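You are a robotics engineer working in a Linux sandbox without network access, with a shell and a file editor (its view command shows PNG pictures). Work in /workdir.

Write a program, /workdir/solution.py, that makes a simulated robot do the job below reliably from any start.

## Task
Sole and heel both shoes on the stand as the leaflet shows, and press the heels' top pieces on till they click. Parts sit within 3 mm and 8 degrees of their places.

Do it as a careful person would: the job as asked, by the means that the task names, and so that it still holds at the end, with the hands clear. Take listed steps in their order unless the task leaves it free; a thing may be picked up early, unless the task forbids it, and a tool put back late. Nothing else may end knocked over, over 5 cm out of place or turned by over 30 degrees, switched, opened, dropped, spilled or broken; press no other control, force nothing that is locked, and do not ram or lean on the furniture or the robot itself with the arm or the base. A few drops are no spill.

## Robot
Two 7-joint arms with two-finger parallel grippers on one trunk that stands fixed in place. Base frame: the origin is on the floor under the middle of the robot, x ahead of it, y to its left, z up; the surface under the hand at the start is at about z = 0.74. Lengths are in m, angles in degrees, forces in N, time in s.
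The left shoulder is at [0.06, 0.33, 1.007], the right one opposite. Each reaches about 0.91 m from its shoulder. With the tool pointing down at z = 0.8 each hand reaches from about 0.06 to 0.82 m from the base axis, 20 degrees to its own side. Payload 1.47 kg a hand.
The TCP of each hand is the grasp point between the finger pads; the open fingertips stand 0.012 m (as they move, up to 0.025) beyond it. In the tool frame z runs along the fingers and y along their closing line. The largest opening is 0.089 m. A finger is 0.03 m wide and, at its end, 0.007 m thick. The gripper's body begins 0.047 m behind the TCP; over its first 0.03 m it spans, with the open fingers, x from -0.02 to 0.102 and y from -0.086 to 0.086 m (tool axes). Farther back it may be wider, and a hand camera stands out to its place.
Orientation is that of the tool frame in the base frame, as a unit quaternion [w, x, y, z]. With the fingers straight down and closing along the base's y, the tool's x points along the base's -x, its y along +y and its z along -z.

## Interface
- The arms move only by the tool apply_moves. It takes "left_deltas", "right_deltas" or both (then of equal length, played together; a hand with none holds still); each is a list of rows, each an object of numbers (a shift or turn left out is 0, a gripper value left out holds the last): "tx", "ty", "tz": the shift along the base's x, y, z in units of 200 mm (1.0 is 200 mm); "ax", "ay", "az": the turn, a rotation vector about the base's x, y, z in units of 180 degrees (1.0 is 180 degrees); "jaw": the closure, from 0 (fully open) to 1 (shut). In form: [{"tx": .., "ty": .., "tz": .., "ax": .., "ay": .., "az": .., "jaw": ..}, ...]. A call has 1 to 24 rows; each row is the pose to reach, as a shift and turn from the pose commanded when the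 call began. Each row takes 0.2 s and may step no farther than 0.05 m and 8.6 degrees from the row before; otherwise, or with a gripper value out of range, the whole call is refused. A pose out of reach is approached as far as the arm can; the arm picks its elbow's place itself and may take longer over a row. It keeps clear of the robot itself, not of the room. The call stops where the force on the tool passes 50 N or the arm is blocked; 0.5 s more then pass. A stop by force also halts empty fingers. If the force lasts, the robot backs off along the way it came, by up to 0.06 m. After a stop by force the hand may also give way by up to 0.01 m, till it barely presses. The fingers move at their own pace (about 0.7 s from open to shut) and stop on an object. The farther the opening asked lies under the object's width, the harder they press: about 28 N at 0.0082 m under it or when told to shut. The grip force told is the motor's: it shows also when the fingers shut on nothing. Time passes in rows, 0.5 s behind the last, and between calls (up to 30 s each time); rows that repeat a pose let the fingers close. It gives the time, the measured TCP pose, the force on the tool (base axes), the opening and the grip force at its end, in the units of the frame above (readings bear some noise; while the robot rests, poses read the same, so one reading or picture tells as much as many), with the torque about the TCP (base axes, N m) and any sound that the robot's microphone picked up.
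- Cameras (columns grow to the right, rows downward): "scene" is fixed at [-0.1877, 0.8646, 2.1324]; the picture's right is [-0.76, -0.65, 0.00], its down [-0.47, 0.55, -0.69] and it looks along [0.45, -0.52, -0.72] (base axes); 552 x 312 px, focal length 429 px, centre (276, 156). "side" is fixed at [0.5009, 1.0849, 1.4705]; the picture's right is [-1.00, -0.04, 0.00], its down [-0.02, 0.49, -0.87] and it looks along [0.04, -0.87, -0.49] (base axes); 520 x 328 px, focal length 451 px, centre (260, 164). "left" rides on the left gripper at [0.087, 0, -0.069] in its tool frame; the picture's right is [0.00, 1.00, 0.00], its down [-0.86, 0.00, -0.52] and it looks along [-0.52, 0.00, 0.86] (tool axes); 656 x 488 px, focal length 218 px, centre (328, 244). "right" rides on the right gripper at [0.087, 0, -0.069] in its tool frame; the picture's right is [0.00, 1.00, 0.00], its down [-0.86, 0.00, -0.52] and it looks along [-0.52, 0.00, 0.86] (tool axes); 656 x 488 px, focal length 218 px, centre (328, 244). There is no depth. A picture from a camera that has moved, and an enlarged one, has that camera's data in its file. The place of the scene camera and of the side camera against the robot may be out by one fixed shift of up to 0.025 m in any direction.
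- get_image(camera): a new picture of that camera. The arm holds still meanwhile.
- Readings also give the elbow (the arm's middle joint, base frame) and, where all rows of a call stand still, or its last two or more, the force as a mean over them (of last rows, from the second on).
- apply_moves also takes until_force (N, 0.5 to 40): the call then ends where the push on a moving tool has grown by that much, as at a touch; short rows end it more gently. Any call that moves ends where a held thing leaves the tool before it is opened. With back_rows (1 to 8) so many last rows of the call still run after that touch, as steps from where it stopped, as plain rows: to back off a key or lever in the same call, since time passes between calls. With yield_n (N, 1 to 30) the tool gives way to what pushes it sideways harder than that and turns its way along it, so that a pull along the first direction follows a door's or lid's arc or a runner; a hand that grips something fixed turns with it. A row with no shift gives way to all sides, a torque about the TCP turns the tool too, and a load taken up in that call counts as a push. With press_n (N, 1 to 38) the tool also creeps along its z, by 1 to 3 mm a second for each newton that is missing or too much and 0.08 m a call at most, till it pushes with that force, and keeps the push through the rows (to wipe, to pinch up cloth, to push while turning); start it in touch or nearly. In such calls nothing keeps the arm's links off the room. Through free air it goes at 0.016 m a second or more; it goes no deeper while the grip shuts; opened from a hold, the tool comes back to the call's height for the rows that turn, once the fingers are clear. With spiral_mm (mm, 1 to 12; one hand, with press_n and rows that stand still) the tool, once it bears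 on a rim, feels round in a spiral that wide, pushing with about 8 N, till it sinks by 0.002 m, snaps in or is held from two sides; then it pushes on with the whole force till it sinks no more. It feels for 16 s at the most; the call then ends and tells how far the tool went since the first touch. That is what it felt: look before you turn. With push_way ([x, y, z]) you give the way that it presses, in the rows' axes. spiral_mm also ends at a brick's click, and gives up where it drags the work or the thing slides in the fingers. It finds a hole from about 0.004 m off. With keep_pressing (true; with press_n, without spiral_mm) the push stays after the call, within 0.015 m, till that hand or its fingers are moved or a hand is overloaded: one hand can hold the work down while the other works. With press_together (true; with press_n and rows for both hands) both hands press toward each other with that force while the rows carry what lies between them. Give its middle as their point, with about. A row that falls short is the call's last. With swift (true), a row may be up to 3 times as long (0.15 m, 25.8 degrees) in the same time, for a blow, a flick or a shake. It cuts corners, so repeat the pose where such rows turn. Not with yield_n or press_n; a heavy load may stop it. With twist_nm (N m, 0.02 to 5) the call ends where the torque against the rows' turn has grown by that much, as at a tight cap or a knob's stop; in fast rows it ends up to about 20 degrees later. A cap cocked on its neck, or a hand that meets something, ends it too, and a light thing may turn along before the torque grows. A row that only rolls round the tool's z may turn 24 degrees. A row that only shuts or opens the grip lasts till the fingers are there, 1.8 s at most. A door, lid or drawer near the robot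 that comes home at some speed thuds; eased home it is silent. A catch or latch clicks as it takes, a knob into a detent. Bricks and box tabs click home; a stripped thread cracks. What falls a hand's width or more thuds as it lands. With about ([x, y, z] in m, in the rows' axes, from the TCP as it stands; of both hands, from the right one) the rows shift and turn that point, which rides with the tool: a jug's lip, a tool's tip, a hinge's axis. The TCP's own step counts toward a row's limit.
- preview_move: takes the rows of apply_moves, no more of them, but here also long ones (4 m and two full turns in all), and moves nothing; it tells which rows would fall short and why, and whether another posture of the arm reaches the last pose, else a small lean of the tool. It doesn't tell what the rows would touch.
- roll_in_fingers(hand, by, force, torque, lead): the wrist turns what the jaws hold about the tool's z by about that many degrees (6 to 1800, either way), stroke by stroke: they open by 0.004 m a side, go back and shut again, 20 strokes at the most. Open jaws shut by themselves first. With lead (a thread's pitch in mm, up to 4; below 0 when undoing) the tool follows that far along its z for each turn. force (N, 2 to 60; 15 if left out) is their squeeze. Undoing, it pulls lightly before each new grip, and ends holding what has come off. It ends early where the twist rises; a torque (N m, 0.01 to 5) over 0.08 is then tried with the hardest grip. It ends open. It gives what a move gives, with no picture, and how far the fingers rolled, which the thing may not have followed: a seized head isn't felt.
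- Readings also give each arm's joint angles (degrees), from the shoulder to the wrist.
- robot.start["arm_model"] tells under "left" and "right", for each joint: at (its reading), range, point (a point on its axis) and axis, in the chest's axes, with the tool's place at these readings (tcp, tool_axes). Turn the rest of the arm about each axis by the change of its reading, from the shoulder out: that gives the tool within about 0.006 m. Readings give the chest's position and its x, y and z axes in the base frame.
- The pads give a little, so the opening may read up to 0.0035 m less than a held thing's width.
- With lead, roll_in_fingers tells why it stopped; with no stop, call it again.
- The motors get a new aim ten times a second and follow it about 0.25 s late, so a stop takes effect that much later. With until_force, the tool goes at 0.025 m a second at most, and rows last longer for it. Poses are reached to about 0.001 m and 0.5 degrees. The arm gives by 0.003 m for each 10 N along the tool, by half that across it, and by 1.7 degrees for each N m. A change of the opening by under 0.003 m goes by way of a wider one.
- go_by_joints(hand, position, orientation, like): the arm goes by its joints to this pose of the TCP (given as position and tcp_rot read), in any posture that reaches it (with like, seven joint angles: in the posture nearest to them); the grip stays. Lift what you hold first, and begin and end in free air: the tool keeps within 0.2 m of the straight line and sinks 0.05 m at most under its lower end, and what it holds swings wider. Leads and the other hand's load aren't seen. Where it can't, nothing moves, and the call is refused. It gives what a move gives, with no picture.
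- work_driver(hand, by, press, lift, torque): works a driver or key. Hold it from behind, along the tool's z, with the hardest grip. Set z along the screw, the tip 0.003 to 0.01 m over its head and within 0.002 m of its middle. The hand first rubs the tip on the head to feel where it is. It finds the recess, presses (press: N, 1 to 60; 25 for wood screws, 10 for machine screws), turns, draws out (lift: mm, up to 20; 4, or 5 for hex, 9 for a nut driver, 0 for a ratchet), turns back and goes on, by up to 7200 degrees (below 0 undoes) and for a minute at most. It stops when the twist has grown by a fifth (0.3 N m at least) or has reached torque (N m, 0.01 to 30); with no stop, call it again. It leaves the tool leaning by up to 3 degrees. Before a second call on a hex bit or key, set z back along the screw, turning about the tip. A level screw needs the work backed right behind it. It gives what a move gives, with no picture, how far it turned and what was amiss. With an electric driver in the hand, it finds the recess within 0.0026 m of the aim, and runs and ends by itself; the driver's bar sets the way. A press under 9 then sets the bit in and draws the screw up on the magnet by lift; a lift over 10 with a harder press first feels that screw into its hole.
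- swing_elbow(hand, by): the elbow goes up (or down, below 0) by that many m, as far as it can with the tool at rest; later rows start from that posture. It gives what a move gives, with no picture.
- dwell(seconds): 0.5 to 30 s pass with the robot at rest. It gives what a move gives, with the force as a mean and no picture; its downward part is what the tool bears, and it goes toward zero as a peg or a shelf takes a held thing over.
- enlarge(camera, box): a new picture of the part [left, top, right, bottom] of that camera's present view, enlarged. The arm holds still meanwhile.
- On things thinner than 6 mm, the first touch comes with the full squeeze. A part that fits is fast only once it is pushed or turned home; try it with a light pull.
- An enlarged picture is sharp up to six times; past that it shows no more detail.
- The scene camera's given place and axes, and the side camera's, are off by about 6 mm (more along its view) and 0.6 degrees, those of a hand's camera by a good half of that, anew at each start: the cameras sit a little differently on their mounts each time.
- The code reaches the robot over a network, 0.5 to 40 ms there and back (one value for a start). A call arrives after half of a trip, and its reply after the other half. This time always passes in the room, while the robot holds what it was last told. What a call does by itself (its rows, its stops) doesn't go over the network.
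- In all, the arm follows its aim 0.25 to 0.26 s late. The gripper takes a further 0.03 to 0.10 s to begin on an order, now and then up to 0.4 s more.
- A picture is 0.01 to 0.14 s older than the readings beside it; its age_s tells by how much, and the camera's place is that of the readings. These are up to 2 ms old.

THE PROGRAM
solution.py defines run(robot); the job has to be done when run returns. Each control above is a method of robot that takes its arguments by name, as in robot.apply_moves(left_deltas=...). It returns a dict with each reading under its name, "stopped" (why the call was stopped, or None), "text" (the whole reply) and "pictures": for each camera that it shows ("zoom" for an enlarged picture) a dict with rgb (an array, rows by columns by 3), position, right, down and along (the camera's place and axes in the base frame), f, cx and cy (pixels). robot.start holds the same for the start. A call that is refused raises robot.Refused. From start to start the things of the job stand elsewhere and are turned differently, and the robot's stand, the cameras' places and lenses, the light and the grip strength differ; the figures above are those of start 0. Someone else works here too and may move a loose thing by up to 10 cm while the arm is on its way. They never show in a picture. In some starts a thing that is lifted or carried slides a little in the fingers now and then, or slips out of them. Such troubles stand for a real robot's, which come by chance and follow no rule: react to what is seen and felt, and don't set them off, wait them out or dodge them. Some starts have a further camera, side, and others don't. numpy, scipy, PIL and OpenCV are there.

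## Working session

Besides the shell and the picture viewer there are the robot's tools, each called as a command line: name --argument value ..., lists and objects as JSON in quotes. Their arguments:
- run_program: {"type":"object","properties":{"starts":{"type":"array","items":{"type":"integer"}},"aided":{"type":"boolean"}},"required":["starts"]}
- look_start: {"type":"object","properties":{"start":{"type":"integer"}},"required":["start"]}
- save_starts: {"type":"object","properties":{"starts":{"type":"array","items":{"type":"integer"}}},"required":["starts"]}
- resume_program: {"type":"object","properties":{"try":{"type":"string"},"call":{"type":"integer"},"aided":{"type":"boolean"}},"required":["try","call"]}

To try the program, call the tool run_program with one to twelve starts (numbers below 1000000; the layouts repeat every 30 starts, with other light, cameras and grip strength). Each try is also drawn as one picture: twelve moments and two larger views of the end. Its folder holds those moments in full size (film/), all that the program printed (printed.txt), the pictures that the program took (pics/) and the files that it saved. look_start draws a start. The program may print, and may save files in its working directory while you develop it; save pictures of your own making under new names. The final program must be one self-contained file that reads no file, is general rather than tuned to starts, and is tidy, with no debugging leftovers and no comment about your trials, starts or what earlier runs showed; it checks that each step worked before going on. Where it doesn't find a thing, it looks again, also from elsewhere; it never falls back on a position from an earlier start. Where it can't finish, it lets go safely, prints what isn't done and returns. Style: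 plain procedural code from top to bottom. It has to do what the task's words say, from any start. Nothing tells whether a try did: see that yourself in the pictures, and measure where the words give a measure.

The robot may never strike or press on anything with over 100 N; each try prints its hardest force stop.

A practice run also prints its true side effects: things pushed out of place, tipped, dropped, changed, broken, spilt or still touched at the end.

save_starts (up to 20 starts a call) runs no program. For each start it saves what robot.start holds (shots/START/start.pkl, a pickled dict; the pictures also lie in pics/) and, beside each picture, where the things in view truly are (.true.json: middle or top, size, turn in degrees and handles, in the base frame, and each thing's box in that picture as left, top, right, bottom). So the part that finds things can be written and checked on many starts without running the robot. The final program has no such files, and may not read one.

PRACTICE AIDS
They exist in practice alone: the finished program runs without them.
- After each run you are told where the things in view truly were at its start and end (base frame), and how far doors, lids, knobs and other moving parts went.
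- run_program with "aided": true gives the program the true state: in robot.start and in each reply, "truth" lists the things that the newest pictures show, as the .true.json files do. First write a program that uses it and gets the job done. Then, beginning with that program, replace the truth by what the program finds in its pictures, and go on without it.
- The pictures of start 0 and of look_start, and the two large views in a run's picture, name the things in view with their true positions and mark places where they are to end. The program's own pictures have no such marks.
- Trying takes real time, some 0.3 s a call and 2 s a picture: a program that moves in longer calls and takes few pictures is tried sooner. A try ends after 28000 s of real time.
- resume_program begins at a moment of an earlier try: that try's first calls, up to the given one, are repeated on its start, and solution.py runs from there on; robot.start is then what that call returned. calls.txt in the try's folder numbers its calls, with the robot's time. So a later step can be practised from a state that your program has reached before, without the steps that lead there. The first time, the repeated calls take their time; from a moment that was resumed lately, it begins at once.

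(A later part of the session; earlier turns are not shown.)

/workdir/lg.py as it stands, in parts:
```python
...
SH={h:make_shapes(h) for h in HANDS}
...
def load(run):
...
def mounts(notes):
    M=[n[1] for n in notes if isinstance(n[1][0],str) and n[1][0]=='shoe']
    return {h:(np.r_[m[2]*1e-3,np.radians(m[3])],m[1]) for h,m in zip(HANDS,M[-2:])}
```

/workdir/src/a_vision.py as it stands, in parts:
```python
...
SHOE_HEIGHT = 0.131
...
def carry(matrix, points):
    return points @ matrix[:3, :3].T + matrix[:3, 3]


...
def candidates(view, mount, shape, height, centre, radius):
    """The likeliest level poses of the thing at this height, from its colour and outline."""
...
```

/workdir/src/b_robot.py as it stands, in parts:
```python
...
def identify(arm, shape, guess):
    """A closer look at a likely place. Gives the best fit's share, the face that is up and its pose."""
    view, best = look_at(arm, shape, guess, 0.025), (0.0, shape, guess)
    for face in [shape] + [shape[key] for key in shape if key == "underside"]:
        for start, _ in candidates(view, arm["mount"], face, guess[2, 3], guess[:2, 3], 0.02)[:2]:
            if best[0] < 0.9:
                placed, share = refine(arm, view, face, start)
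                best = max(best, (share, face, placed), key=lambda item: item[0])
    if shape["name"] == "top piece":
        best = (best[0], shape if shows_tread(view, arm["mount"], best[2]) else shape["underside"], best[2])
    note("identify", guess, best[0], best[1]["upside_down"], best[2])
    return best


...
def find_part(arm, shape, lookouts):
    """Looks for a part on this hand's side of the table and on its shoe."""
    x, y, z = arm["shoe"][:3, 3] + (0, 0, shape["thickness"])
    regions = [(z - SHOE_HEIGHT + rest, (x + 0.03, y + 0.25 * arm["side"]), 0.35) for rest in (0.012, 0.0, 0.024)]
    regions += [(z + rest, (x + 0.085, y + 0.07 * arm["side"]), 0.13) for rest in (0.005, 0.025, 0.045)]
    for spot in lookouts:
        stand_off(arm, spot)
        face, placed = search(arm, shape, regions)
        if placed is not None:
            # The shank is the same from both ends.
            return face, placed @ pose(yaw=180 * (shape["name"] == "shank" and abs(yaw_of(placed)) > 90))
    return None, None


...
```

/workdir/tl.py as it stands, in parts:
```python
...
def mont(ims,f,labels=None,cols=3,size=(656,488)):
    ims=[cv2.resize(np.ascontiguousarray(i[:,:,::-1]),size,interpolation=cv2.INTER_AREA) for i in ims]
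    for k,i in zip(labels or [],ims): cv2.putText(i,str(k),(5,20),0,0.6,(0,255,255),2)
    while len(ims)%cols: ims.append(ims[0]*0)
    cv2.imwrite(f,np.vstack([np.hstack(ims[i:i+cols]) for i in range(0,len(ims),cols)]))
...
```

```bash
cd /workdir && cat t11.py; cat t21.py; python3 t11.py 020_start2 120 200 | cut -c1-220
```

```text
import pickle,sys,numpy as np
from lg import *
d,a0,a1=sys.argv[1],int(sys.argv[2]),int(sys.argv[3])
L=pickle.load(open('runs/%s/log.pkl'%d,'rb'))
for e in L:
    if e[0]=='call' and a0<=e[1]<=a1:
        _,n,h,c,a,r=e
        if c not in('apply_moves','swing_elbow','go_by_joints'): print(n,c); continue
        rows=a.get(h+'_deltas',[{}]); l=rows[-1]
        T=toolr(r,h)@pose(roll=180)
        print(n,h,c[:5],a.get('until_force'),len(rows),np.round([l.get(k,0)*200 for k in('tx','ty','tz')],1),np.round([l.get(k,0)*180 for k in('ax','ay','az')]),'->',pp(T),r[h+'_contact_force'],r[h+'_grip_width'],r[h+'_joint angles'],'elb',np.round(r[h+'_elbow'],2),str(r['stopped'])[:60])
import pickle,sys,numpy as np,glob
from lg import *
def chain(start,hand,q):
    m=start['arm_model'][hand]; T=np.eye(4); out=[]
    for p,a,at,v in zip(m['point'],m['axis'],m['at'],q):
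        p=np.array(p);a=np.array(a)
        out.append((carry(T,p)+start['chest position'],T[:3,:3]@a))
        S=np.eye(4); S[:3,:3]=Rotation.from_rotvec(a*np.radians(v-at)).as_matrix(); S[:3,3]=p-S[:3,:3]@p
        T=T@S
    return out
if __name__=='__main__':
  d=sys.argv[1]; st=pickle.load(open('shots/%d/start.pkl'%(int(d.split('start')[1])%30),'rb'))
  L=pickle.load(open('runs/%s/log.pkl'%d,'rb'))
  for e in L:
    if e[0]=='call' and e[2]=='right' and e[3]!='enlarge' and e[3]!='get_image':
        _,n,h,c,a,r=e
        if r['right_position'][1]>-0.2: continue
        if not int(sys.argv[2])<=n<=int(sys.argv[3]): continue
        ch=chain(st,'right',r['right_joint angles'])
        el,a4=ch[3]; wr=ch[4][0]
        print(n,c[:5],np.round(r['right_position'],3),r['right_joint angles'],'elb',np.round(el,3),'a4',np.round(a4,2),'wr',np.round(wr,3),'bulge %.3f'%(el-0.12*a4)[1], 'CONTACT' if 'leant' in r['text'] else '')
120 left apply 4 6 [ -1.7  12.1 -15.7] [-0. -0.  0.] -> 390.2 75.6 777.3 | -80.56 36.04 0.17 [0.6, 0.5, -0.1] 0.0665 [25.7, 32.6, 24.4, 109.8, -31.1, 76.3, -12.9] elb [0.23 0.22 1.23] None
121 left apply 4 7 [ -0.1   0.  -12. ] [-0.  0.  0.] -> 389.8 75.6 764.8 | -80.56 36.04 0.17 [0.5, -0.3, -0.1] 0.0665 [26.0, 34.1, 24.0, 109.8, -31.8, 75.0, -12.1] elb [0.23 0.22 1.22] None
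122 left apply None 3 [0 0 0] [0 0 0] -> 389.4 74.2 766.6 | -80.81 35.61 -0.03 [-0.7, 0.0, 5.3] 0.0549 [25.8, 33.7, 24.2, 110.0, -31.6, 74.9, -12.4] elb [0.23 0.22 1.22] None
123 left apply None 4 [ 0.  0. 12.] [0. 0. 0.] -> 388.6 74.9 776.2 | -80.81 35.61 -0.03 [-0.1, 0.2, -0.6] 0.0549 [25.6, 32.5, 24.5, 110.2, -31.0, 75.8, -12.9] elb [0.23 0.22 1.23] None
124 left apply None 4 [  6.3 -40.3  57. ] [-0.  0. -0.] -> 394.3 33.5 834.1 | -80.81 35.61 -0.03 [-0.3, 0.6, 0.1] 0.0549 [28.8, 32.1, 26.0, 99.8, -28.0, 86.2, -14.7] elb [0.22 0.22 1.23] None
125 left apply None 11 [ 2.4 10.4  7. ] [-50.  -6.  -4.] -> 398.3 46.3 840.6 | -85.36 -14.89 0.13 [-0.8, -0.2, -0.8] 0.0549 [3.4, 1.6, 33.8, 141.8, 21.6, 28.5, -66.4] elb [0.11 0.3  1.3 ] None
126 left apply None 14 [ 2.3 10.   7.1] [-61.  -2.  -4.] -> 399.8 56.6 848.0 | -89.26 -76.04 -0.68 [0.2, 0.1, 0.0] 0.0549 [-12.2, 17.1, 21.7, 144.6, 91.6, 68.0, -160.2] elb [0.19 0.34 1.27] None
127 left apply 4 15 [  0.1  -0.3 -60. ] [ 0. -0. -0.] -> 400.4 54.9 788.7 | -89.21 -75.93 -0.61 [-0.4, -0.7, -0.8] 0.0549 [-12.6, 30.2, 21.9, 140.2, 91.7, 64.4, -168.6] elb [0.25 0.35 1.23] None
128 left apply None 2 [0 0 0] [0 0 0] -> 400.4 54.9 788.8 | -89.26 -76.04 -0.68 [-0.2, -0.8, -0.3] 0.0881 [-12.6, 30.2, 21.9, 140.2, 91.7, 64.4, -168.6] elb [0.25 0.35 1.23] None
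129 left apply None 8 [-0.  48.5 24.1] [0. 0. 0.] -> 400.4 103.5 811.6 | -89.26 -76.04 -0.68 [-0.5, -0.4, -0.8] 0.0881 [-17.5, 24.2, 18.4, 143.1, 84.1, 69.3, -165.0] elb [0.22 0.37 1.26] None
130 left apply None 13 [  0.   0. 120.] [56. -0. -0.] -> 400.5 103.7 932.8 | -90.27 -19.95 0.13 [-0.2, -0.4, 0.2] 0.0881 [-10.1, -18.0, 34.2, 140.7, 36.8, 52.0, -89.3] elb [0.02 0.29 1.3 ] None
131 left apply None 21 [ -0.3  -8.4 118.8] [-0.  0. 90.] -> 399.7 95.9 1050.6 | 0.04 -20.04 -0.24 [-0.3, 0.2, 0.1] 0.0881 [-30.8, -50.2, 52.6, 131.1, 35.6, 66.2, 6.6] elb [-0.09  0.19  1.22] None
132 get_image
133 enlarge
134 left apply None 21 [ -9.1 -55.8 -74.9] [  4.  -3. 107.] -> 390.6 39.2 976.0 | 107.04 -23.84 -0.02 [-0.7, 0.8, 0.5] 0.0664 [-71.2, -67.0, 78.1, 96.6, 42.9, 107.5, 109.9] elb [0.02 0.06 1.13] None
135 left apply None 9 [ 1.000e-01  2.000e-01 -1.377e+02] [0. 0. 0.] -> 391.5 38.6 839.3 | 107.02 -24.14 0.19 [0.0, -0.6, -0.1] 0.0664 [-69.6, -76.4, 89.2, 106.6, 54.3, 95.8, 110.7] elb [0.01 0.04 1.08] None
136 enlarge
137 left apply None 6 [ -6.2  19.2 -43.1] [-0. -0. -0.] -> 385.8 57.4 796.8 | 107.02 -24.14 0.19 [0.1, -0.1, 0.4] 0.0664 [-67.9, -79.8, 92.4, 112.0, 58.6, 91.8, 108.7] elb [-0.    0.04  1.06] None
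138 enlarge
139 left apply 4 7 [ -2.9   8.  -18.7] [-0. -0. -0.] -> 381.2 66.5 777.1 | 107.02 -24.14 0.19 [0.8, 0.7, 0.3] 0.0664 [-67.0, -80.8, 94.4, 114.5, 60.4, 89.6, 108.0] elb [-0.01  0.04  1.05] None
140 left apply 4 7 [  0.3  -0.1 -12. ] [-0. -0. -0.] -> 382.3 67.0 764.5 | 107.05 -23.75 -0.10 [0.3, -0.5, -1.0] 0.0664 [-67.1, -81.5, 95.8, 114.9, 61.8, 88.2, 108.2] elb [-0.    0.04  1.05] None
141 left apply None 3 [0 0 0] [0 0 0] -> 382.5 66.0 766.6 | 107.13 -23.69 -0.02 [-0.9, 0.4, 4.4] 0.055 [-67.2, -81.3, 95.6, 114.7, 61.7, 88.4, 108.2] elb [-0.01  0.04  1.05] None
142 left apply None 4 [ 0.  0. 12.] [0. 0. 0.] -> 382.1 67.0 777.0 | 107.22 -23.74 -0.13 [0.4, -0.4, -0.3] 0.055 [-66.8, -80.6, 94.5, 114.9, 60.5, 89.0, 108.1] elb [-0.01  0.04  1.05] None
143 left apply None 4 [  8.3 -26.7  63.9] [-0. -0.  0.] -> 390.3 39.7 841.6 | 107.17 -23.83 -0.22 [-0.1, -0.5, -1.1] 0.055 [-68.9, -76.1, 88.9, 107.3, 54.2, 95.3, 110.7] elb [0.01 0.05 1.08] None
144 left apply None 6 [  0.   0. 135.] [0. 0. 0.] -> 390.5 40.0 975.6 | 107.18 -23.58 -0.26 [-0.7, -0.6, 0.3] 0.0002 [-71.1, -68.0, 77.4, 97.0, 43.7, 107.6, 109.4] elb [0.02 0.06 1.13] stopped in row 6 (left hand): the h
145 left apply None 19 [379.4  39.3   0.5] [  2.  -1. -95.] -> 769.4 79.2 975.4 | 12.07 -25.05 -0.33 [0.8, -0.5, -0.6] 0.0002 [-126.3, -62.2, 110.9, 56.7, 49.4, 65.3, 15.9] elb [0.26 0.14 1.13] None
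146 left apply None 5 [  3.9  -1.3 -11.4] [0. 0. 0.] -> 773.6 78.8 965.2 | 12.16 -25.06 -0.23 [-0.8, 1.0, -0.5] 0.0002 [-127.0, -63.3, 111.4, 56.0, 49.9, 64.6, 16.1] elb [0.26 0.15 1.12] None
147 left apply None 2 [0 0 0] [0 0 0] -> 773.6 78.8 965.3 | 12.16 -25.06 -0.23 [0.1, -0.1, 0.1] 0.0888 [-127.0, -63.3, 111.4, 56.0, 49.9, 64.6, 16.1] elb [0.26 0.15 1.12] None
148 enlarge
149 left apply None 6 [-11.3   3.8  39.8] [ 0.  0. -0.] -> 762.9 82.3 1004.2 | 12.10 -24.86 0.04 [-0.7, -0.1, 0.6] 0.0888 [-126.3, -60.2, 109.5, 55.2, 48.2, 68.6, 16.0] elb [0.26 0.15 1.14] None
150 left apply None 2 [0 0 0] [0 0 0] -> 762.9 82.3 1004.3 | 12.10 -24.86 0.04 [-0.8, 0.4, -0.1] 0.0888 [-126.3, -60.2, 109.5, 55.2, 48.2, 68.6, 16.0] elb [0.25 0.15 1.14] None
151 enlarge
152 left apply None 15 [-162.5  263.3   46.7] [ -1.   5. -12.] -> 601.1 345.6 1050.4 | -0.02 -20.15 0.12 [0.6, 0.0, -0.2] 0.0888 [-93.7, -29.8, 77.8, 111.1, 39.3, 59.4, -28.2] elb [0.12 0.2  1.27] None
153 get_image
154 enlarge
155 enlarge
156 enlarge
157 enlarge
158 left apply None 7 [ 59.7 -50.1   0.2] [-0.  0. -0.] -> 660.5 296.3 1050.9 | 0.10 -20.15 0.10 [0.2, 0.7, -0.4] 0.0888 [-110.2, -32.9, 96.1, 97.3, 40.4, 61.6, -21.4] elb [0.17 0.19 1.25] None
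159 get_image
160 enlarge
161 enlarge
162 enlarge
163 enlarge
164 enlarge
165 left apply None 9 [-100.1 -100.3    0. ] [-0.  0. -0.] -> 560.1 194.6 1051.6 | 0.00 -19.81 -0.00 [-0.4, -0.1, -0.9] 0.0888 [-72.6, -38.7, 71.6, 114.3, 41.3, 62.4, -13.1] elb [0.06 0.15 1.25] None
166 get_image
167 enlarge
168 enlarge
169 enlarge
170 enlarge
171 left apply None 9 [120.  -19.8  -0.2] [-0. -0. -0.] -> 679.4 174.0 1051.6 | 0.00 -19.92 -0.00 [0.1, 0.0, -0.5] 0.0888 [-109.6, -41.0, 100.8, 85.7, 43.4, 66.6, -9.4] elb [0.17 0.16 1.22] None
172 get_image
173 enlarge
174 enlarge
175 left apply None 19 [-286.7 -165.1  -75.2] [ 3. -3. 98.] -> 393.4 10.2 976.4 | 98.16 -24.12 -0.17 [0.3, 0.1, 0.0] 0.0667 [-71.1, -68.7, 78.6, 92.6, 44.2, 106.8, 104.8] elb [0.02 0.06 1.12] None
176 left apply None 9 [-1.000e-01 -1.000e-01 -1.375e+02] [-0.  0.  0.] -> 393.4 9.6 837.8 | 98.58 -24.06 -0.17 [0.3, 0.0, 0.3] 0.0667 [-68.7, -78.4, 89.1, 103.0, 55.3, 95.0, 106.3] elb [0.   0.04 1.07] None
177 enlarge
178 left apply None 6 [ -3.5  19.6 -42.9] [-0.  0. -0.] -> 389.7 29.9 795.7 | 98.16 -24.12 -0.17 [0.0, 0.1, 0.2] 0.0667 [-66.8, -81.6, 92.3, 108.7, 59.4, 90.7, 103.9] elb [-0.01  0.04  1.05] None
179 enlarge
180 left apply 4 6 [ -1.2   7.8 -18.3] [-0.  0.  0.] -> 388.0 37.2 777.2 | 98.16 -24.12 -0.17 [-0.2, 0.2, -0.6] 0.0667 [-66.3, -82.6, 94.1, 110.5, 61.0, 88.8, 103.4] elb [-0.01  0.04  1.04] None
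181 left apply 4 7 [  0.1   0.  -12. ] [-0.  0.  0.] -> 388.5 37.3 765.5 | 98.16 -24.12 -0.17 [0.6, 0.4, 0.7] 0.0667 [-66.5, -83.3, 95.5, 110.5, 62.0, 87.8, 103.7] elb [-0.01  0.04  1.04] None
182 left apply None 3 [0 0 0] [0 0 0] -> 389.1 37.3 766.5 | 98.08 -23.83 0.20 [0.2, -0.4, 3.1] 0.0547 [-66.7, -83.0, 95.4, 110.6, 62.0, 87.9, 103.5] elb [-0.01  0.04  1.04] None
183 left apply None 4 [ 0.  0. 12.] [0. 0. 0.] -> 388.2 38.1 778.2 | 97.97 -23.74 0.31 [0.9, -0.5, -0.2] 0.0547 [-66.5, -82.1, 94.2, 110.6, 60.8, 88.8, 103.2] elb [-0.01  0.04  1.04] None
184 left apply None 4 [  4.8 -27.4  63.1] [-0.  0. -0.] -> 394.1 9.6 841.2 | 98.06 -23.75 0.29 [-1.4, 0.6, -0.4] 0.0547 [-68.9, -78.6, 88.5, 102.8, 55.7, 95.8, 105.4] elb [0.01 0.05 1.07] None
185 left apply None 6 [  0.    0.  135.2] [0. 0. 0.] -> 392.9 9.5 976.1 | 97.97 -23.74 0.31 [-0.5, 0.9, 1.4] 0.0547 [-71.3, -68.3, 78.8, 92.4, 44.3, 107.0, 105.0] elb [0.02 0.06 1.13] None
186 left apply None 17 [370.8  69.7  -0. ] [  0.  -0. -86.] -> 763.2 80.5 975.8 | 12.10 -23.79 -0.09 [0.4, 0.8, 0.6] 0.0547 [-125.5, -62.8, 108.4, 57.0, 51.7, 67.7, 14.9] elb [0.26 0.14 1.13] None
187 left apply None 7 [ 11.6  -4.3 -63.6] [ 0. -0. -0.] -> 775.3 75.7 912.9 | 12.03 -24.05 0.25 [-0.4, 0.1, 0.2] 0.0547 [-126.2, -68.3, 110.7, 57.7, 54.3, 62.1, 15.1] elb [0.27 0.13 1.1 ] None
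188 enlarge
189 left apply None 5 [ 6.3  1.5 -0.6] [-1.  1. -1.] -> 781.6 77.4 912.4 | 11.00 -22.66 -0.57 [0.4, -0.5, -0.3] 0.0547 [-129.6, -68.5, 112.2, 53.8, 54.9, 64.0, 14.1] elb [0.28 0.15 1.1 ] None
190 enlarge
191 left apply 6 5 [ -0.5  -0.1 -10.3] [ 0. -1. -0.] -> 781.9 76.5 901.0 | 10.96 -23.02 -0.36 [-0.4, 1.2, -0.3] 0.0547 [-129.0, -69.4, 112.3, 54.9, 55.2, 62.5, 13.9] elb [0.27 0.14 1.09] None
192 left apply 4 4 [-0.2  0.2 -3.8] [-0.  0. -0.] -> 781.4 77.1 897.9 | 10.96 -23.02 -0.36 [-0.7, 0.9, 1.3] 0.0547 [-128.7, -69.5, 112.4, 55.5, 55.4, 62.0, 13.7] elb [0.27 0.14 1.09] None
193 left apply None 2 [0 0 0] [0 0 0] -> 781.4 77.1 897.9 | 10.96 -23.02 -0.36 [0.1, -0.2, 0.1] 0.0666 [-128.7, -69.5, 112.4, 55.5, 55.4, 62.0, 13.7] elb [0.27 0.14 1.09] None
194 left apply None 5 [ 0.  0. 20.] [0. 0. 0.] -> 780.9 76.3 917.5 | 10.96 -23.02 -0.36 [-0.1, -0.2, 0.0] 0.0666 [-129.2, -68.3, 111.7, 53.9, 54.6, 64.2, 14.2] elb [0.27 0.14 1.1 ] None
195 left apply None 6 [-7.5  1.1 46.7] [ 1. -2.  1.] -> 773.4 77.4 964.9 | 11.74 -24.61 0.02 [-0.2, 0.6, 0.1] 0.0666 [-127.2, -64.9, 108.7, 54.6, 52.8, 66.7, 15.2] elb [0.26 0.14 1.12] None
196 left apply None 2 [0 0 0] [0 0 0] -> 773.4 77.4 964.9 | 11.74 -24.61 0.02 [0.5, -0.8, -0.4] 0.0887 [-127.2, -64.9, 108.7, 54.6, 52.8, 66.7, 15.2] elb [0.26 0.14 1.12] None
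197 enlarge
198 left apply None 2 [-3.8  1.3 11.5] [0. 0. 0.] -> 768.2 78.7 976.1 | 11.74 -24.61 0.02 [0.3, 1.6, -0.3] 0.0887 [-126.1, -63.7, 108.0, 55.8, 52.4, 67.3, 14.8] elb [0.26 0.14 1.12] None
199 left apply None 15 [-169.3  266.3   75. ] [ -0.   5. -12.] -> 600.4 344.7 1050.9 | 0.00 -20.39 -0.00 [0.3, -0.7, -0.5] 0.0887 [-94.8, -33.0, 77.0, 111.0, 43.0, 61.3, -30.5] elb [0.12 0.18 1.26] None
200 get_image
```

```bash
cd /workdir && cat lg.py; cat tl.py; ls runs | tail -30; for d in runs/019_*; do grep -h "measure" $d/notes.txt | awk '{print $NF}' | awk '$1<0.8' | tr '\n' ' '; echo; done
```

```text
import sys,time,json,pickle; sys.path.insert(0,'src')
import numpy as np, cv2
from tl import *
exec(open('src/a_vision.py').read())
def pp(T):
    e=Rotation.from_matrix(T[:3,:3]).as_euler('ZYX',degrees=True); return '%.1f %.1f %.1f | %.2f %.2f %.2f'%(*(T[:3,3]*1000),*e)
SH={h:make_shapes(h) for h in HANDS}
def toolr(r,h):
    w,x,y,z=r[h+'_tcp_rot']; T=pose(r[h+'_position']); T[:3,:3]=Rotation.from_quat([x,y,z,w]).as_matrix(); return T
def load(run):
    import glob
    d=glob.glob('runs/%03d_*'%run)[0] if isinstance(run,int) else 'runs/'+run
    L=pickle.load(open(d+'/log.pkl','rb')); views={}; last={}; notes=[]; calls={}
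    cams={}
    for e in L:
        if e[0]=='note': notes.append(e[1:]); continue
        if e[0]=='cams': cams=e[1]; continue
        _,n,h,c,a,r=e; last.update(r); calls[n]=(h,c,a,r)
        for k,p in r['pictures'].items():
            p=dict(p); p['rgb']=cv2.imdecode(p['rgb'],1)
            cam=cams.get(h)
            if cam is None: cam=np.linalg.inv(toolr(last,h))@camera_of(p)
            v=make_view(p,cam,last[h+'_grip_width']); v['hand']=h; v['rgb']=p['rgb']; v['read']=toolr(last,h); views[n]=v
    return views,notes,calls
def draw(v,mount,shape,T,gain=1.2):
    im=np.clip(v['rgb']*gain,0,255).astype(np.uint8).copy()
    e=find_edges(v,mount,shape,T,MM)
    if e is None: return im
    m=misses(v,mount,T,e); uv=project(v,mount,carry(T,e[0]))[0]
    for p,a,w,s in zip(uv,m,e[4],e[3]): cv2.circle(im,(int(p[0]*16),int(p[1]*16)),20,(0,255,0) if w>0 and abs(a)<max(0.4e-3,.7*s) else (255,0,0) if w>0 else (0,0,255),-1,cv2.LINE_AA,4)
    return im
def mounts(notes):
    M=[n[1] for n in notes if isinstance(n[1][0],str) and n[1][0]=='shoe']
    return {h:(np.r_[m[2]*1e-3,np.radians(m[3])],m[1]) for h,m in zip(HANDS,M[-2:])}
import pickle,cv2,numpy as np
def mont(ims,f,labels=None,cols=3,size=(656,488)):
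    ims=[cv2.resize(np.ascontiguousarray(i[:,:,::-1]),size,interpolation=cv2.INTER_AREA) for i in ims]
    for k,i in zip(labels or [],ims): cv2.putText(i,str(k),(5,20),0,0.6,(0,255,255),2)
    while len(ims)%cols: ims.append(ims[0]*0)
    cv2.imwrite(f,np.vstack([np.hstack(ims[i:i+cols]) for i in range(0,len(ims),cols)]))
COL=[(255,60,60),(60,200,60),(80,120,255),(230,200,0),(220,60,220),(0,220,220),(255,255,255)]*5
def plot(series,xr,yr,size=(900,280)):
    im=np.zeros((size[1],size[0],3),np.uint8)
    for y in np.linspace(*yr,5): cv2.line(im,(0,int((yr[1]-y)/(yr[1]-yr[0])*size[1])),(size[0],int((yr[1]-y)/(yr[1]-yr[0])*size[1])),(70,70,70),1)
    for x in range(int(xr[0]),int(xr[1]),30): cv2.putText(im,str(x),(int((x-xr[0])/(xr[1]-xr[0])*size[0]),size[1]-3),0,.4,(200,200,200))
    for c,(X,Y) in zip(COL,series):
        for x,y in zip(X,Y): cv2.circle(im,(int((x-xr[0])/(xr[1]-xr[0])*size[0]),int((yr[1]-y)/(yr[1]-yr[0])*size[1])),2,c,-1)
    return im
003_start6
004_start6
005_start6
006_start6
007_start6
008_start6
009_start6
010_start6
011_start6
012_start6
013_start6
014_start6
015_start6
016_start6
017_start6
018_start1
018_start2
018_start3
018_start5
019_start1
019_start10
019_start2
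019_start3
019_start5
019_start7
019_start8
019_start9
020_start2
020_start9







grep: runs/019_start1/notes.txt: No such file or directory
grep: runs/019_start10/notes.txt: No such file or directory
grep: runs/019_start2/notes.txt: No such file or directory
grep: runs/019_start3/notes.txt: No such file or directory
grep: runs/019_start5/notes.txt: No such file or directory
grep: runs/019_start7/notes.txt: No such file or directory
grep: runs/019_start8/notes.txt: No such file or directory
grep: runs/019_start9/notes.txt: No such file or directory
```

```bash
cd /workdir && ls runs/019_start1; for d in runs/019_*; do grep -h "measure" $d/printed.txt | awk '{print $NF}' | awk '$1<0.85' | tr '\n' ' '; echo; done; grep -v truth runs/019_start1/printed.txt | sed -n 1,40p | cut -c1-200; cat t20.py
```

```text
calls.txt
film
film.png
log.pkl
pics
printed.txt
solution.py
0.7281 0.8333 0.7847 0.8333 
0.7547 0.8084 0.7783 0.75 0.773 0.6329 0.8481 0.8228 0.7516 0.8497 0.4032 
0.7521 0.7436 0.756 0.7546 0.8431 0.7451 0.6613 0.7742 0.629 0.4919 
0.8372 0.8047 0.744 0.7321 0.7278 0.7532 0.6076 0.7712 
0.7564 0.8077 0.812 0.7441 0.7262 0.7423 0.7405 0.7386 0.7516 0.5081 
0.8261 0.8068 0.756 0.7595 0.732 0.7516 
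0.7962 0.8373 0.7321 0.744 
0.8057 0.8038 0.7381 0.7381 0.816 0.7405 
#3 10s ===== left shoe
#17 32s first [590.3 75.3 870.8 | -0.0 -0.0 -0.0] [0.22, -0.13, -8.67] [0.14, -0.08, 0.07] [0.81, 0.74, 0.9, 0.78, 0.62, 0.66]
#20 39s shoe [590.3 75.3 871.0 | -0.0 -0.0 -0.0] [0.2, -0.03, -8.9] [0.15, -0.07, 0.07] [0.81, 0.72, 0.86, 0.78, 0.62, 0.67]
#22 44s ===== right shoe
#36 66s first [589.8 -44.9 870.1 | 0.1 -0.0 -0.0] [3.36, -4.71, 4.87] [-0.06, 0.38, -0.28] [0.83, 0.78, 0.95, 0.75, 0.76, 0.69]
#39 73s shoe [589.8 -44.9 871.2 | 0.1 -0.0 -0.0] [3.37, -4.28, 3.87] [-0.02, 0.38, -0.27] [0.83, 0.78, 0.93, 0.73, 0.75, 0.67]
#41 78s ===== left shank
#42 78s found [650.9 412.2 756.2 | 5.1 0.1 -0.3]
#45 82s measure [650.9 411.1 760.0 | 5.1 -0.0 -0.0] 0.9786
#47 84s measure [650.9 411.0 759.9 | 5.1 -0.0 -0.0] 0.9857
#49 88s   settle [0.81, -0.12, -0.93] False [0.4, -0.3, -0.5]
#51 90s   settle [-0.59, -0.22, 0.37] False [0.6, 0.1, -0.2]
#52 91s grip 0.015 0.0148 26.3 [0.7, 0.0, 0.0] [-6.1, 30.9, -1.7, 112.3, 3.6, 22.8, -5.8]
#56 100s travel None [20.5, 29.2, 5.5, 88.9, -11.5, 49.7, 31.5]
#57 100s in hand [0.27, -0.1, 0.37] [0.08, 0.13, 0.02] 0.9167 0.0148 [663.6 71.6 899.6 | 0.2 -0.1 0.1]
#59 104s   enter False [-0.34, 0.37, 5.08] [0.5, -1.2, -0.6] [-0.01, -0.02, 0.01]
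#64 110s measure [661.9 71.2 870.4 | 0.5 0.0 -0.0] 0.9143
#64 110s check [-0.33, -0.04, -0.64] [0.02, 0.01, 0.48]
#66 115s ===== right shank
#67 115s found [726.7 -406.6 757.5 | -12.4 0.3 0.0]
#70 120s measure [725.8 -405.5 760.2 | -12.4 -0.0 0.0] 0.9857
#72 122s measure [725.7 -405.4 760.2 | -12.4 -0.0 -0.0] 0.9929
#74 125s   settle [1.16, -0.35, 0.3] False [0.7, -0.3, 1.0]
#75 127s grip 0.015 0.0145 26.5 [0.3, -0.2, -0.6] [-0.8, 41.5, -5.9, 95.5, 3.0, 25.6, 5.1]
#79 135s travel None [27.7, 29.9, 0.1, 88.7, -11.6, 46.3, 34.6]
#80 135s in hand [-0.45, -0.11, 0.11] [-0.14, -0.1, 0.02] 0.8592 0.0145 [662.1 -41.5 899.6 | 0.1 -0.1 -0.1]
#82 140s   enter True [0.28, 0.05, 11.57] [-0.6, 0.0, -0.1] [0.01, 0.01, -0.01]
#83 141s travel None [27.7, 30.1, 0.1, 88.5, -11.6, 46.3, 34.7]
#84 141s in hand [0.16, 0.31, 0.33] [0.06, -0.01, -0.01] 0.8451 0.0145 [662.7 -40.5 899.3 | 0.1 -0.1 -0.0]
#86 146s   enter False [0.44, 0.23, 6.0] [0.8, -0.3, -0.2] [-0.03, -0.01, -0.01]
#91 152s measure [660.7 -40.6 870.1 | 1.1 0.0 -0.0] 0.8929
#91 152s check [-1.09, 0.24, -1.09] [0.01, 0.02, 1.04]
#93 157s ===== left cork filler
#94 157s found [521.5 400.2 759.9 | 16.6 -0.1 -0.7]
#97 162s measure [521.3 400.3 760.2 | 16.8 -0.0 0.0] 1
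#99 164s measure [521.5 400.1 760.0 | 16.8 -0.0 0.0] 1
#101 167s   settle [-0.21, -0.24, -0.82] False [-0.2, 0.8, 0.4]
#103 169s   settle [-0.21, 0.26, 0.18] False [-0.1, 0.3, -0.8]
#104 171s grip 0.05471 0.0546 26.1 [0.1, 0.2, 1.4] [-2.8, 13.8, -8.0, 145.3, -18.9, 1.2, 25.1]
#108 180s travel None [17.3, 39.9, 9.5, 75.4, -23.3, 50.6, 48.0]
import pickle,sys,numpy as np,glob
from lg import *
for d in sys.argv[1:]:
    L=pickle.load(open('runs/%s/log.pkl'%d,'rb'))
    seen={}
    print('###',d)
    for e in L:
        if e[0]!='call': continue
        _,n,h,c,a,r=e
        if r.get('stopped') and 'left the tool' in r['stopped']:
            print(n,'DROP',h,r[h+'_position'],r[h+'_grip_width'],r.get('heard'))
        tr=r.get('truth')
        if tr is None: continue
        tr=tr['things'] if isinstance(tr,dict) else tr
        for t in tr:
            p=np.array(t['centre'])
            if p[2]>0.775: continue
            key=t['name']
            old=seen.setdefault(key,[])
            if all(np.linalg.norm(p-q)>0.004 for q in old):
                if n>45 and len(old)>=(1 if 'foot' in key else 2): print(n,h,c,key,p,t['yaw'],t['tilt'],'old',[q.tolist() for q in old])
                old.append(p)
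    print(sorted(seen))
```

```bash
cd /workdir && for d in runs/019_*; do echo $d; grep -v truth $d/printed.txt | awk '/=====/{p=$4" "$5" "$6} /measure/ && $NF<0.7 {print p": "$0}' | cut -c1-200; done; python3 t20.py 019_start1 019_start2 019_start3 019_start5 019_start7 019_start8 019_start9 019_start10 | grep -v "^\[" | cut -c1-200
```

```text
runs/019_start1
runs/019_start10
right orange lift: #342 548s measure [744.7 -403.2 757.8 | 24.3 7.0 15.4] 0.6329
right top piece: #455 734s measure [445.3 -443.0 753.1 | -96.2 0.0 0.0] 0.4032
runs/019_start2
left top piece: #435 677s measure [552.5 368.5 746.6 | 20.8 0.0 0.0] 0.6613
right top piece: #451 703s measure [560.5 -379.9 746.8 | -85.4 -0.4 7.8] 0.629
right top piece: #453 706s measure [560.2 -373.3 741.7 | -84.7 0.0 -0.0] 0.4919
runs/019_start3
right orange lift: #353 564s measure [771.4 -259.8 757.4 | -23.5 13.7 -8.9] 0.6076
runs/019_start5
left top piece: #413 651s measure [511.8 335.3 745.6 | 80.5 4.0 -7.8] 0.5081
runs/019_start7
runs/019_start8
runs/019_start9
### 019_start1
### 019_start2
394 DROP left [0.5762, 0.2308, 0.9753] 0.0002 thud
394 left apply_moves black heel top piece [0.559 0.365 0.755] 21.0 8 old [[0.567, -0.386, 0.759], [0.509, 0.401, 0.759]]
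441 left apply_moves black heel top piece [0.557 0.378 0.754] 20.0 8 old [[0.567, -0.386, 0.759], [0.509, 0.401, 0.759], [0.559, 0.365, 0.755]]
### 019_start3
254 DROP left [0.7887, 0.3565, 0.9757] 0.0 thud
344 DROP right [0.7357, -0.2689, 0.9558] 0.0 None
344 right apply_moves orange heel lift [ 0.766 -0.259  0.755] -23.0 16 old [[0.731, -0.269, 0.758], [0.541, 0.317, 0.758]]
447 DROP left [0.535, 0.3982, 0.8078] 0.0 None
### 019_start5
189 right apply_moves right-foot treaded outsole [ 0.665 -0.301  0.758] 0.0 0 old [[0.665, -0.305, 0.758]]
424 DROP left [0.5584, 0.1318, 0.978] 0.0 thud
424 left apply_moves black heel top piece [0.588 0.251 0.759] -43.0 0 old [[0.553, -0.488, 0.759], [0.519, 0.34, 0.759]]
### 019_start7
### 019_start8
### 019_start9
### 019_start10
333 DROP right [0.7098, -0.3767, 0.97] 0.0 None
333 right apply_moves orange heel lift [ 0.739 -0.404  0.755] 24.0 17 old [[0.705, -0.378, 0.758], [0.44, 0.275, 0.758]]
```

```bash
cd /workdir && cat > t30.py <<'E'
import sys
from lg import *
for d in sys.argv[1:]:
    views,notes,calls=load(d); M=mounts(notes)
    heads=[(n,it[1],it[2]) for n,it in notes if isinstance(it[0],str) and it[0]=='=====']
    cnt={}
    for n,(h,c,a,r) in calls.items():
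        if c!='get_image': continue
        _,hand,name=[x for x in heads if x[0]<n][-1]
        if name=='shoe': continue
        cnt[hand,name]=cnt.get((hand,name),0)+1
        if cnt[hand,name]>7: continue
        mount,shoe=M[hand]; side=1 if hand=='left' else -1; shape=SH[hand][name]
        tr=r['truth']; tr=tr['things'] if isinstance(tr,dict) else tr
        key=name.split()[0].replace('top','top piece')
        tr=[t for t in tr if key in t['name'] and ('foot' not in t['name'] or hand in t['name']) and (t['centre'][1]-shoe[1,3])*side>-0.1]
        x,y,z=shoe[:3,3]+(0,0,shape['thickness'])
        out=[]
        t0=time.time()
        for face in [shape]+[shape[k] for k in shape if k=='underside' and name!='top piece']:
          for rest in (0.012,0.0):
            for g,s in candidates(views[n],mount,face,z-SHOE_HEIGHT+rest,(x+0.03,y+0.25*side),0.35):
                c0=carry(g,face['rim']).mean(0)
                true=any(np.linalg.norm(c0[:2]-t['centre'][:2])<0.025 for t in tr)
                out.append((true,s,rest,face['upside_down']))
        T=[o for o in out if o[0]];F=[o for o in out if not o[0]]
        print(d[-7:],n,hand,name,'truth',[(t['tilt'],round(t['centre'][2],3)) for t in tr],'T',['%.2f'%max([o[1] for o in T if o[2]==r_ and o[3]==u]+[0]) for u in (0,1) for r_ in (0.012,0)],'F %.2f'%max([o[1] for o in F]+[0]),'%.1fs'%(time.time()-t0))
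E
python3 t30.py 020_start9 020_start2 019_start10 019_start3
```

```text
_start9 55 left cork filler truth [(0, 0.757)] T ['0.58', '0.56', '0.53', '0.52'] F 0.50 3.6s
_start9 75 left cork filler truth [(0, 0.743)] T ['0.59', '0.63', '0.55', '0.58'] F 0.51 3.2s
_start9 102 left cork filler truth [(180, 0.743)] T ['0.00', '0.00', '0.00', '0.00'] F 0.50 3.3s
_start9 108 left cork filler truth [(180, 0.743)] T ['0.00', '0.00', '0.00', '0.00'] F 0.47 3.4s
_start9 116 left cork filler truth [(180, 0.743)] T ['0.56', '0.58', '0.60', '0.62'] F 0.48 3.6s
_start9 138 left cork filler truth [(0, 0.743)] T ['0.61', '0.65', '0.55', '0.61'] F 0.51 3.5s
_start9 163 right cork filler truth [(0, 0.757)] T ['0.74', '0.75', '0.68', '0.71'] F 0.42 3.6s
_start9 183 right cork filler truth [(0, 0.743)] T ['0.63', '0.70', '0.60', '0.67'] F 0.46 3.6s
_start9 207 right cork filler truth [(0, 0.743)] T ['0.00', '0.00', '0.00', '0.00'] F 0.40 3.4s
_start9 215 right cork filler truth [(0, 0.743)] T ['0.62', '0.64', '0.60', '0.61'] F 0.40 3.5s
_start9 246 left top piece truth [(0, 0.759)] T ['0.91', '0.88', '0.00', '0.00'] F 0.00 1.8s
_start9 266 left top piece truth [(0, 0.745)] T ['0.98', '0.97', '0.00', '0.00'] F 0.00 1.5s
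_start9 292 left top piece truth [(180, 0.745)] T ['0.00', '0.00', '0.00', '0.00'] F 0.52 1.4s
_start9 300 left top piece truth [(180, 0.745)] T ['0.00', '0.00', '0.00', '0.00'] F 0.52 1.9s
_start9 308 left top piece truth [(180, 0.745)] T ['0.00', '0.00', '0.00', '0.00'] F 0.54 2.0s
_start9 316 left top piece truth [(180, 0.745)] T ['0.00', '0.00', '0.00', '0.00'] F 0.51 1.5s
_start9 324 left top piece truth [(180, 0.745)] T ['0.00', '0.00', '0.00', '0.00'] F 0.53 1.6s
_start9 396 right top piece truth [(0, 0.759)] T ['0.77', '0.79', '0.00', '0.00'] F 0.00 2.7s
_start9 416 right top piece truth [(0, 0.745)] T ['0.96', '0.97', '0.00', '0.00'] F 0.00 2.7s
_start9 443 right top piece truth [(180, 0.745)] T ['0.00', '0.00', '0.00', '0.00'] F 0.60 2.8s
_start9 454 right top piece truth [(180, 0.745)] T ['0.00', '0.00', '0.00', '0.00'] F 0.59 3.1s
_start9 473 right top piece truth [(180, 0.745)] T ['0.00', '0.00', '0.00', '0.00'] F 0.61 2.7s
_start2 46 left cork filler truth [(0, 0.757)] T ['0.61', '0.63', '0.58', '0.57'] F 0.50 2.9s
_start2 65 left cork filler truth [(0, 0.743)] T ['0.60', '0.61', '0.54', '0.54'] F 0.51 2.6s
_start2 92 left cork filler truth [(180, 0.743)] T ['0.00', '0.00', '0.00', '0.00'] F 0.50 2.6s
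_start2 99 left cork filler truth [(180, 0.743)] T ['0.00', '0.00', '0.00', '0.00'] F 0.45 2.5s
_start2 106 left cork filler truth [(180, 0.743)] T ['0.00', '0.00', '0.00', '0.00'] F 0.49 2.7s
_start2 112 left cork filler truth [(180, 0.743)] T ['0.54', '0.57', '0.60', '0.62'] F 0.46 2.7s
_start2 132 left cork filler truth [(0, 0.743)] T ['0.62', '0.61', '0.54', '0.54'] F 0.51 2.5s
_start2 200 right cork filler truth [(0, 0.757)] T ['0.87', '0.80', '0.83', '0.78'] F 0.00 2.4s
_start2 219 right cork filler truth [(0, 0.743)] T ['0.73', '0.74', '0.71', '0.70'] F 0.46 2.3s
_start2 247 right cork filler truth [(180, 0.743)] T ['0.00', '0.00', '0.00', '0.00'] F 0.39 2.4s
_start2 255 right cork filler truth [(180, 0.743)] T ['0.00', '0.00', '0.00', '0.00'] F 0.37 2.6s
_start2 266 right cork filler truth [(180, 0.743)] T ['0.00', '0.00', '0.00', '0.00'] F 0.38 2.5s
_start2 274 right cork filler truth [(180, 0.743)] T ['0.00', '0.00', '0.00', '0.00'] F 0.36 2.5s
_start2 286 right cork filler truth [(180, 0.743)] T ['0.00', '0.00', '0.00', '0.00'] F 0.36 2.0s
_start2 515 left top piece truth [(0, 0.759)] T ['0.86', '0.85', '0.00', '0.00'] F 0.00 1.0s
_start2 533 left top piece truth [(0, 0.745)] T ['0.94', '0.95', '0.00', '0.00'] F 0.00 1.1s
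_start2 542 left top piece truth [(0, 0.745)] T ['0.00', '0.00', '0.00', '0.00'] F 0.57 1.1s
_start2 550 left top piece truth [(0, 0.745)] T ['0.00', '0.00', '0.00', '0.00'] F 0.58 1.3s
_start2 560 left top piece truth [(0, 0.745)] T ['0.00', '0.00', '0.00', '0.00'] F 0.55 1.3s
_start2 568 left top piece truth [(0, 0.745)] T ['0.00', '0.00', '0.00', '0.00'] F 0.55 1.2s
_start2 576 left top piece truth [(0, 0.745)] T ['0.00', '0.00', '0.00', '0.00'] F 0.56 1.3s
_start2 653 right top piece truth [(0, 0.759)] T ['0.00', '0.00', '0.00', '0.00'] F 0.22 1.2s
_start2 656 right top piece truth [(0, 0.759)] T ['0.00', '0.00', '0.00', '0.00'] F 0.22 1.0s
_start2 659 right top piece truth [(0, 0.759)] T ['0.00', '0.00', '0.00', '0.00'] F 0.20 1.1s
_start2 661 right top piece truth [(0, 0.759)] T ['0.00', '0.00', '0.00', '0.00'] F 0.23 1.1s
_start2 665 right top piece truth [(0, 0.759)] T ['0.00', '0.00', '0.00', '0.00'] F 0.24 1.1s
_start2 670 right top piece truth [(0, 0.759)] T ['0.00', '0.00', '0.00', '0.00'] F 0.32 1.1s
_start2 674 right top piece truth [(0, 0.759)] T ['0.00', '0.00', '0.00', '0.00'] F 0.43 1.2s
start10 42 left shank truth [(0, 0.757)] T ['0.56', '0.57', '0.00', '0.00'] F 0.55 1.2s
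start10 65 right shank truth [(0, 0.757)] T ['0.88', '0.94', '0.00', '0.00'] F 0.00 0.9s
start10 88 left cork filler truth [(0, 0.757)] T ['0.54', '0.54', '0.52', '0.50'] F 0.48 2.6s
start10 119 right cork filler truth [(0, 0.757)] T ['0.75', '0.73', '0.69', '0.66'] F 0.38 2.5s
start10 148 left outsole truth [(0, 0.758)] T ['0.82', '0.76', '0.59', '0.55'] F 0.00 4.7s
start10 179 right outsole truth [(0, 0.758)] T ['0.92', '0.89', '0.77', '0.71'] F 0.00 8.6s
start10 204 left cream lift truth [(0, 0.758)] T ['0.98', '0.98', '0.00', '0.00'] F 0.00 1.8s
start10 228 right cream lift truth [(0, 0.758)] T ['0.97', '0.98', '0.00', '0.00'] F 0.00 1.9s
start10 251 left brown lift truth [(0, 0.758)] T ['0.65', '0.65', '0.00', '0.00'] F 0.50 1.2s
start10 275 right brown lift truth [(0, 0.758)] T ['0.85', '0.85', '0.00', '0.00'] F 0.00 1.9s
start10 299 left orange lift truth [(0, 0.758)] T ['0.57', '0.60', '0.00', '0.00'] F 0.00 1.0s
start10 323 right orange lift truth [(0, 0.758)] T ['0.55', '0.53', '0.00', '0.00'] F 0.00 1.0s
start10 341 right orange lift truth [(17, 0.755)] T ['0.78', '0.78', '0.00', '0.00'] F 0.00 1.0s
start10 346 right orange lift truth [(17, 0.755)] T ['0.76', '0.77', '0.00', '0.00'] F 0.00 0.9s
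start10 349 right orange lift truth [(17, 0.755)] T ['0.79', '0.79', '0.00', '0.00'] F 0.00 0.9s
start10 353 left red lift truth [(0, 0.758)] T ['0.49', '0.48', '0.00', '0.00'] F 0.00 0.9s
start10 375 right red lift truth [(0, 0.758)] T ['0.70', '0.70', '0.00', '0.00'] F 0.00 1.0s
start10 422 left top piece truth [(0, 0.759)] T ['0.89', '0.90', '0.00', '0.00'] F 0.00 1.2s
start10 452 right top piece truth [(0, 0.759)] T ['0.83', '0.81', '0.00', '0.00'] F 0.00 2.4s
start10 456 right top piece truth [(0, 0.759)] T ['0.92', '0.91', '0.00', '0.00'] F 0.00 1.5s
_start3 42 left shank truth [(0, 0.757)] T ['0.92', '0.93', '0.00', '0.00'] F 0.00 1.2s
_start3 65 right shank truth [(0, 0.757)] T ['0.93', '0.94', '0.00', '0.00'] F 0.00 1.0s
_start3 88 left cork filler truth [(0, 0.757)] T ['0.70', '0.67', '0.67', '0.63'] F 0.38 2.7s
_start3 113 right cork filler truth [(0, 0.757)] T ['0.77', '0.79', '0.74', '0.73'] F 0.00 2.5s
_start3 136 left outsole truth [(0, 0.758)] T ['0.99', '0.91', '0.75', '0.71'] F 0.00 5.4s
_start3 168 right outsole truth [(0, 0.758)] T ['0.79', '0.75', '0.66', '0.61'] F 0.44 9.3s
_start3 193 left cream lift truth [(0, 0.758)] T ['0.99', '0.99', '0.00', '0.00'] F 0.00 1.4s
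_start3 216 right cream lift truth [(0, 0.758)] T ['0.97', '0.97', '0.00', '0.00'] F 0.00 1.6s
_start3 244 left brown lift truth [(0, 0.758)] T ['0.78', '0.75', '0.00', '0.00'] F 0.00 1.9s
_start3 262 left brown lift truth [(0, 0.758)] T ['0.80', '0.78', '0.00', '0.00'] F 0.00 1.8s
_start3 286 right brown lift truth [(0, 0.758)] T ['0.86', '0.88', '0.00', '0.00'] F 0.00 2.0s
_start3 310 left orange lift truth [(0, 0.758)] T ['0.66', '0.68', '0.00', '0.00'] F 0.00 0.9s
_start3 334 right orange lift truth [(0, 0.758)] T ['0.65', '0.67', '0.00', '0.00'] F 0.00 0.9s
_start3 352 right orange lift truth [(16, 0.755)] T ['0.66', '0.71', '0.00', '0.00'] F 0.00 0.9s
_start3 357 right orange lift truth [(16, 0.755)] T ['0.51', '0.52', '0.00', '0.00'] F 0.00 0.9s
_start3 360 right orange lift truth [(16, 0.755)] T ['0.48', '0.49', '0.00', '0.00'] F 0.00 0.9s
_start3 364 left red lift truth [(0, 0.758)] T ['0.76', '0.73', '0.00', '0.00'] F 0.00 1.0s
_start3 391 right red lift truth [(0, 0.758)] T ['0.78', '0.75', '0.00', '0.00'] F 0.00 1.0s
_start3 438 left top piece truth [(0, 0.759)] T ['0.91', '0.91', '0.00', '0.00'] F 0.00 1.5s
_start3 456 left top piece truth [(0, 0.759)] T ['0.92', '0.88', '0.00', '0.00'] F 0.00 1.2s
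_start3 487 right top piece truth [(0, 0.759)] T ['0.76', '0.80', '0.00', '0.00'] F 0.61 2.5s
```

```bash
cd /workdir && python3 - <<'E'
from lg import *
views,notes,calls=load('020_start9')
ns=[102,108,116,207,215,216]
mont([views[n]['rgb'] for n in ns],'v/a.png',ns,3,(600,446))
E
```

```text
(no output)
```

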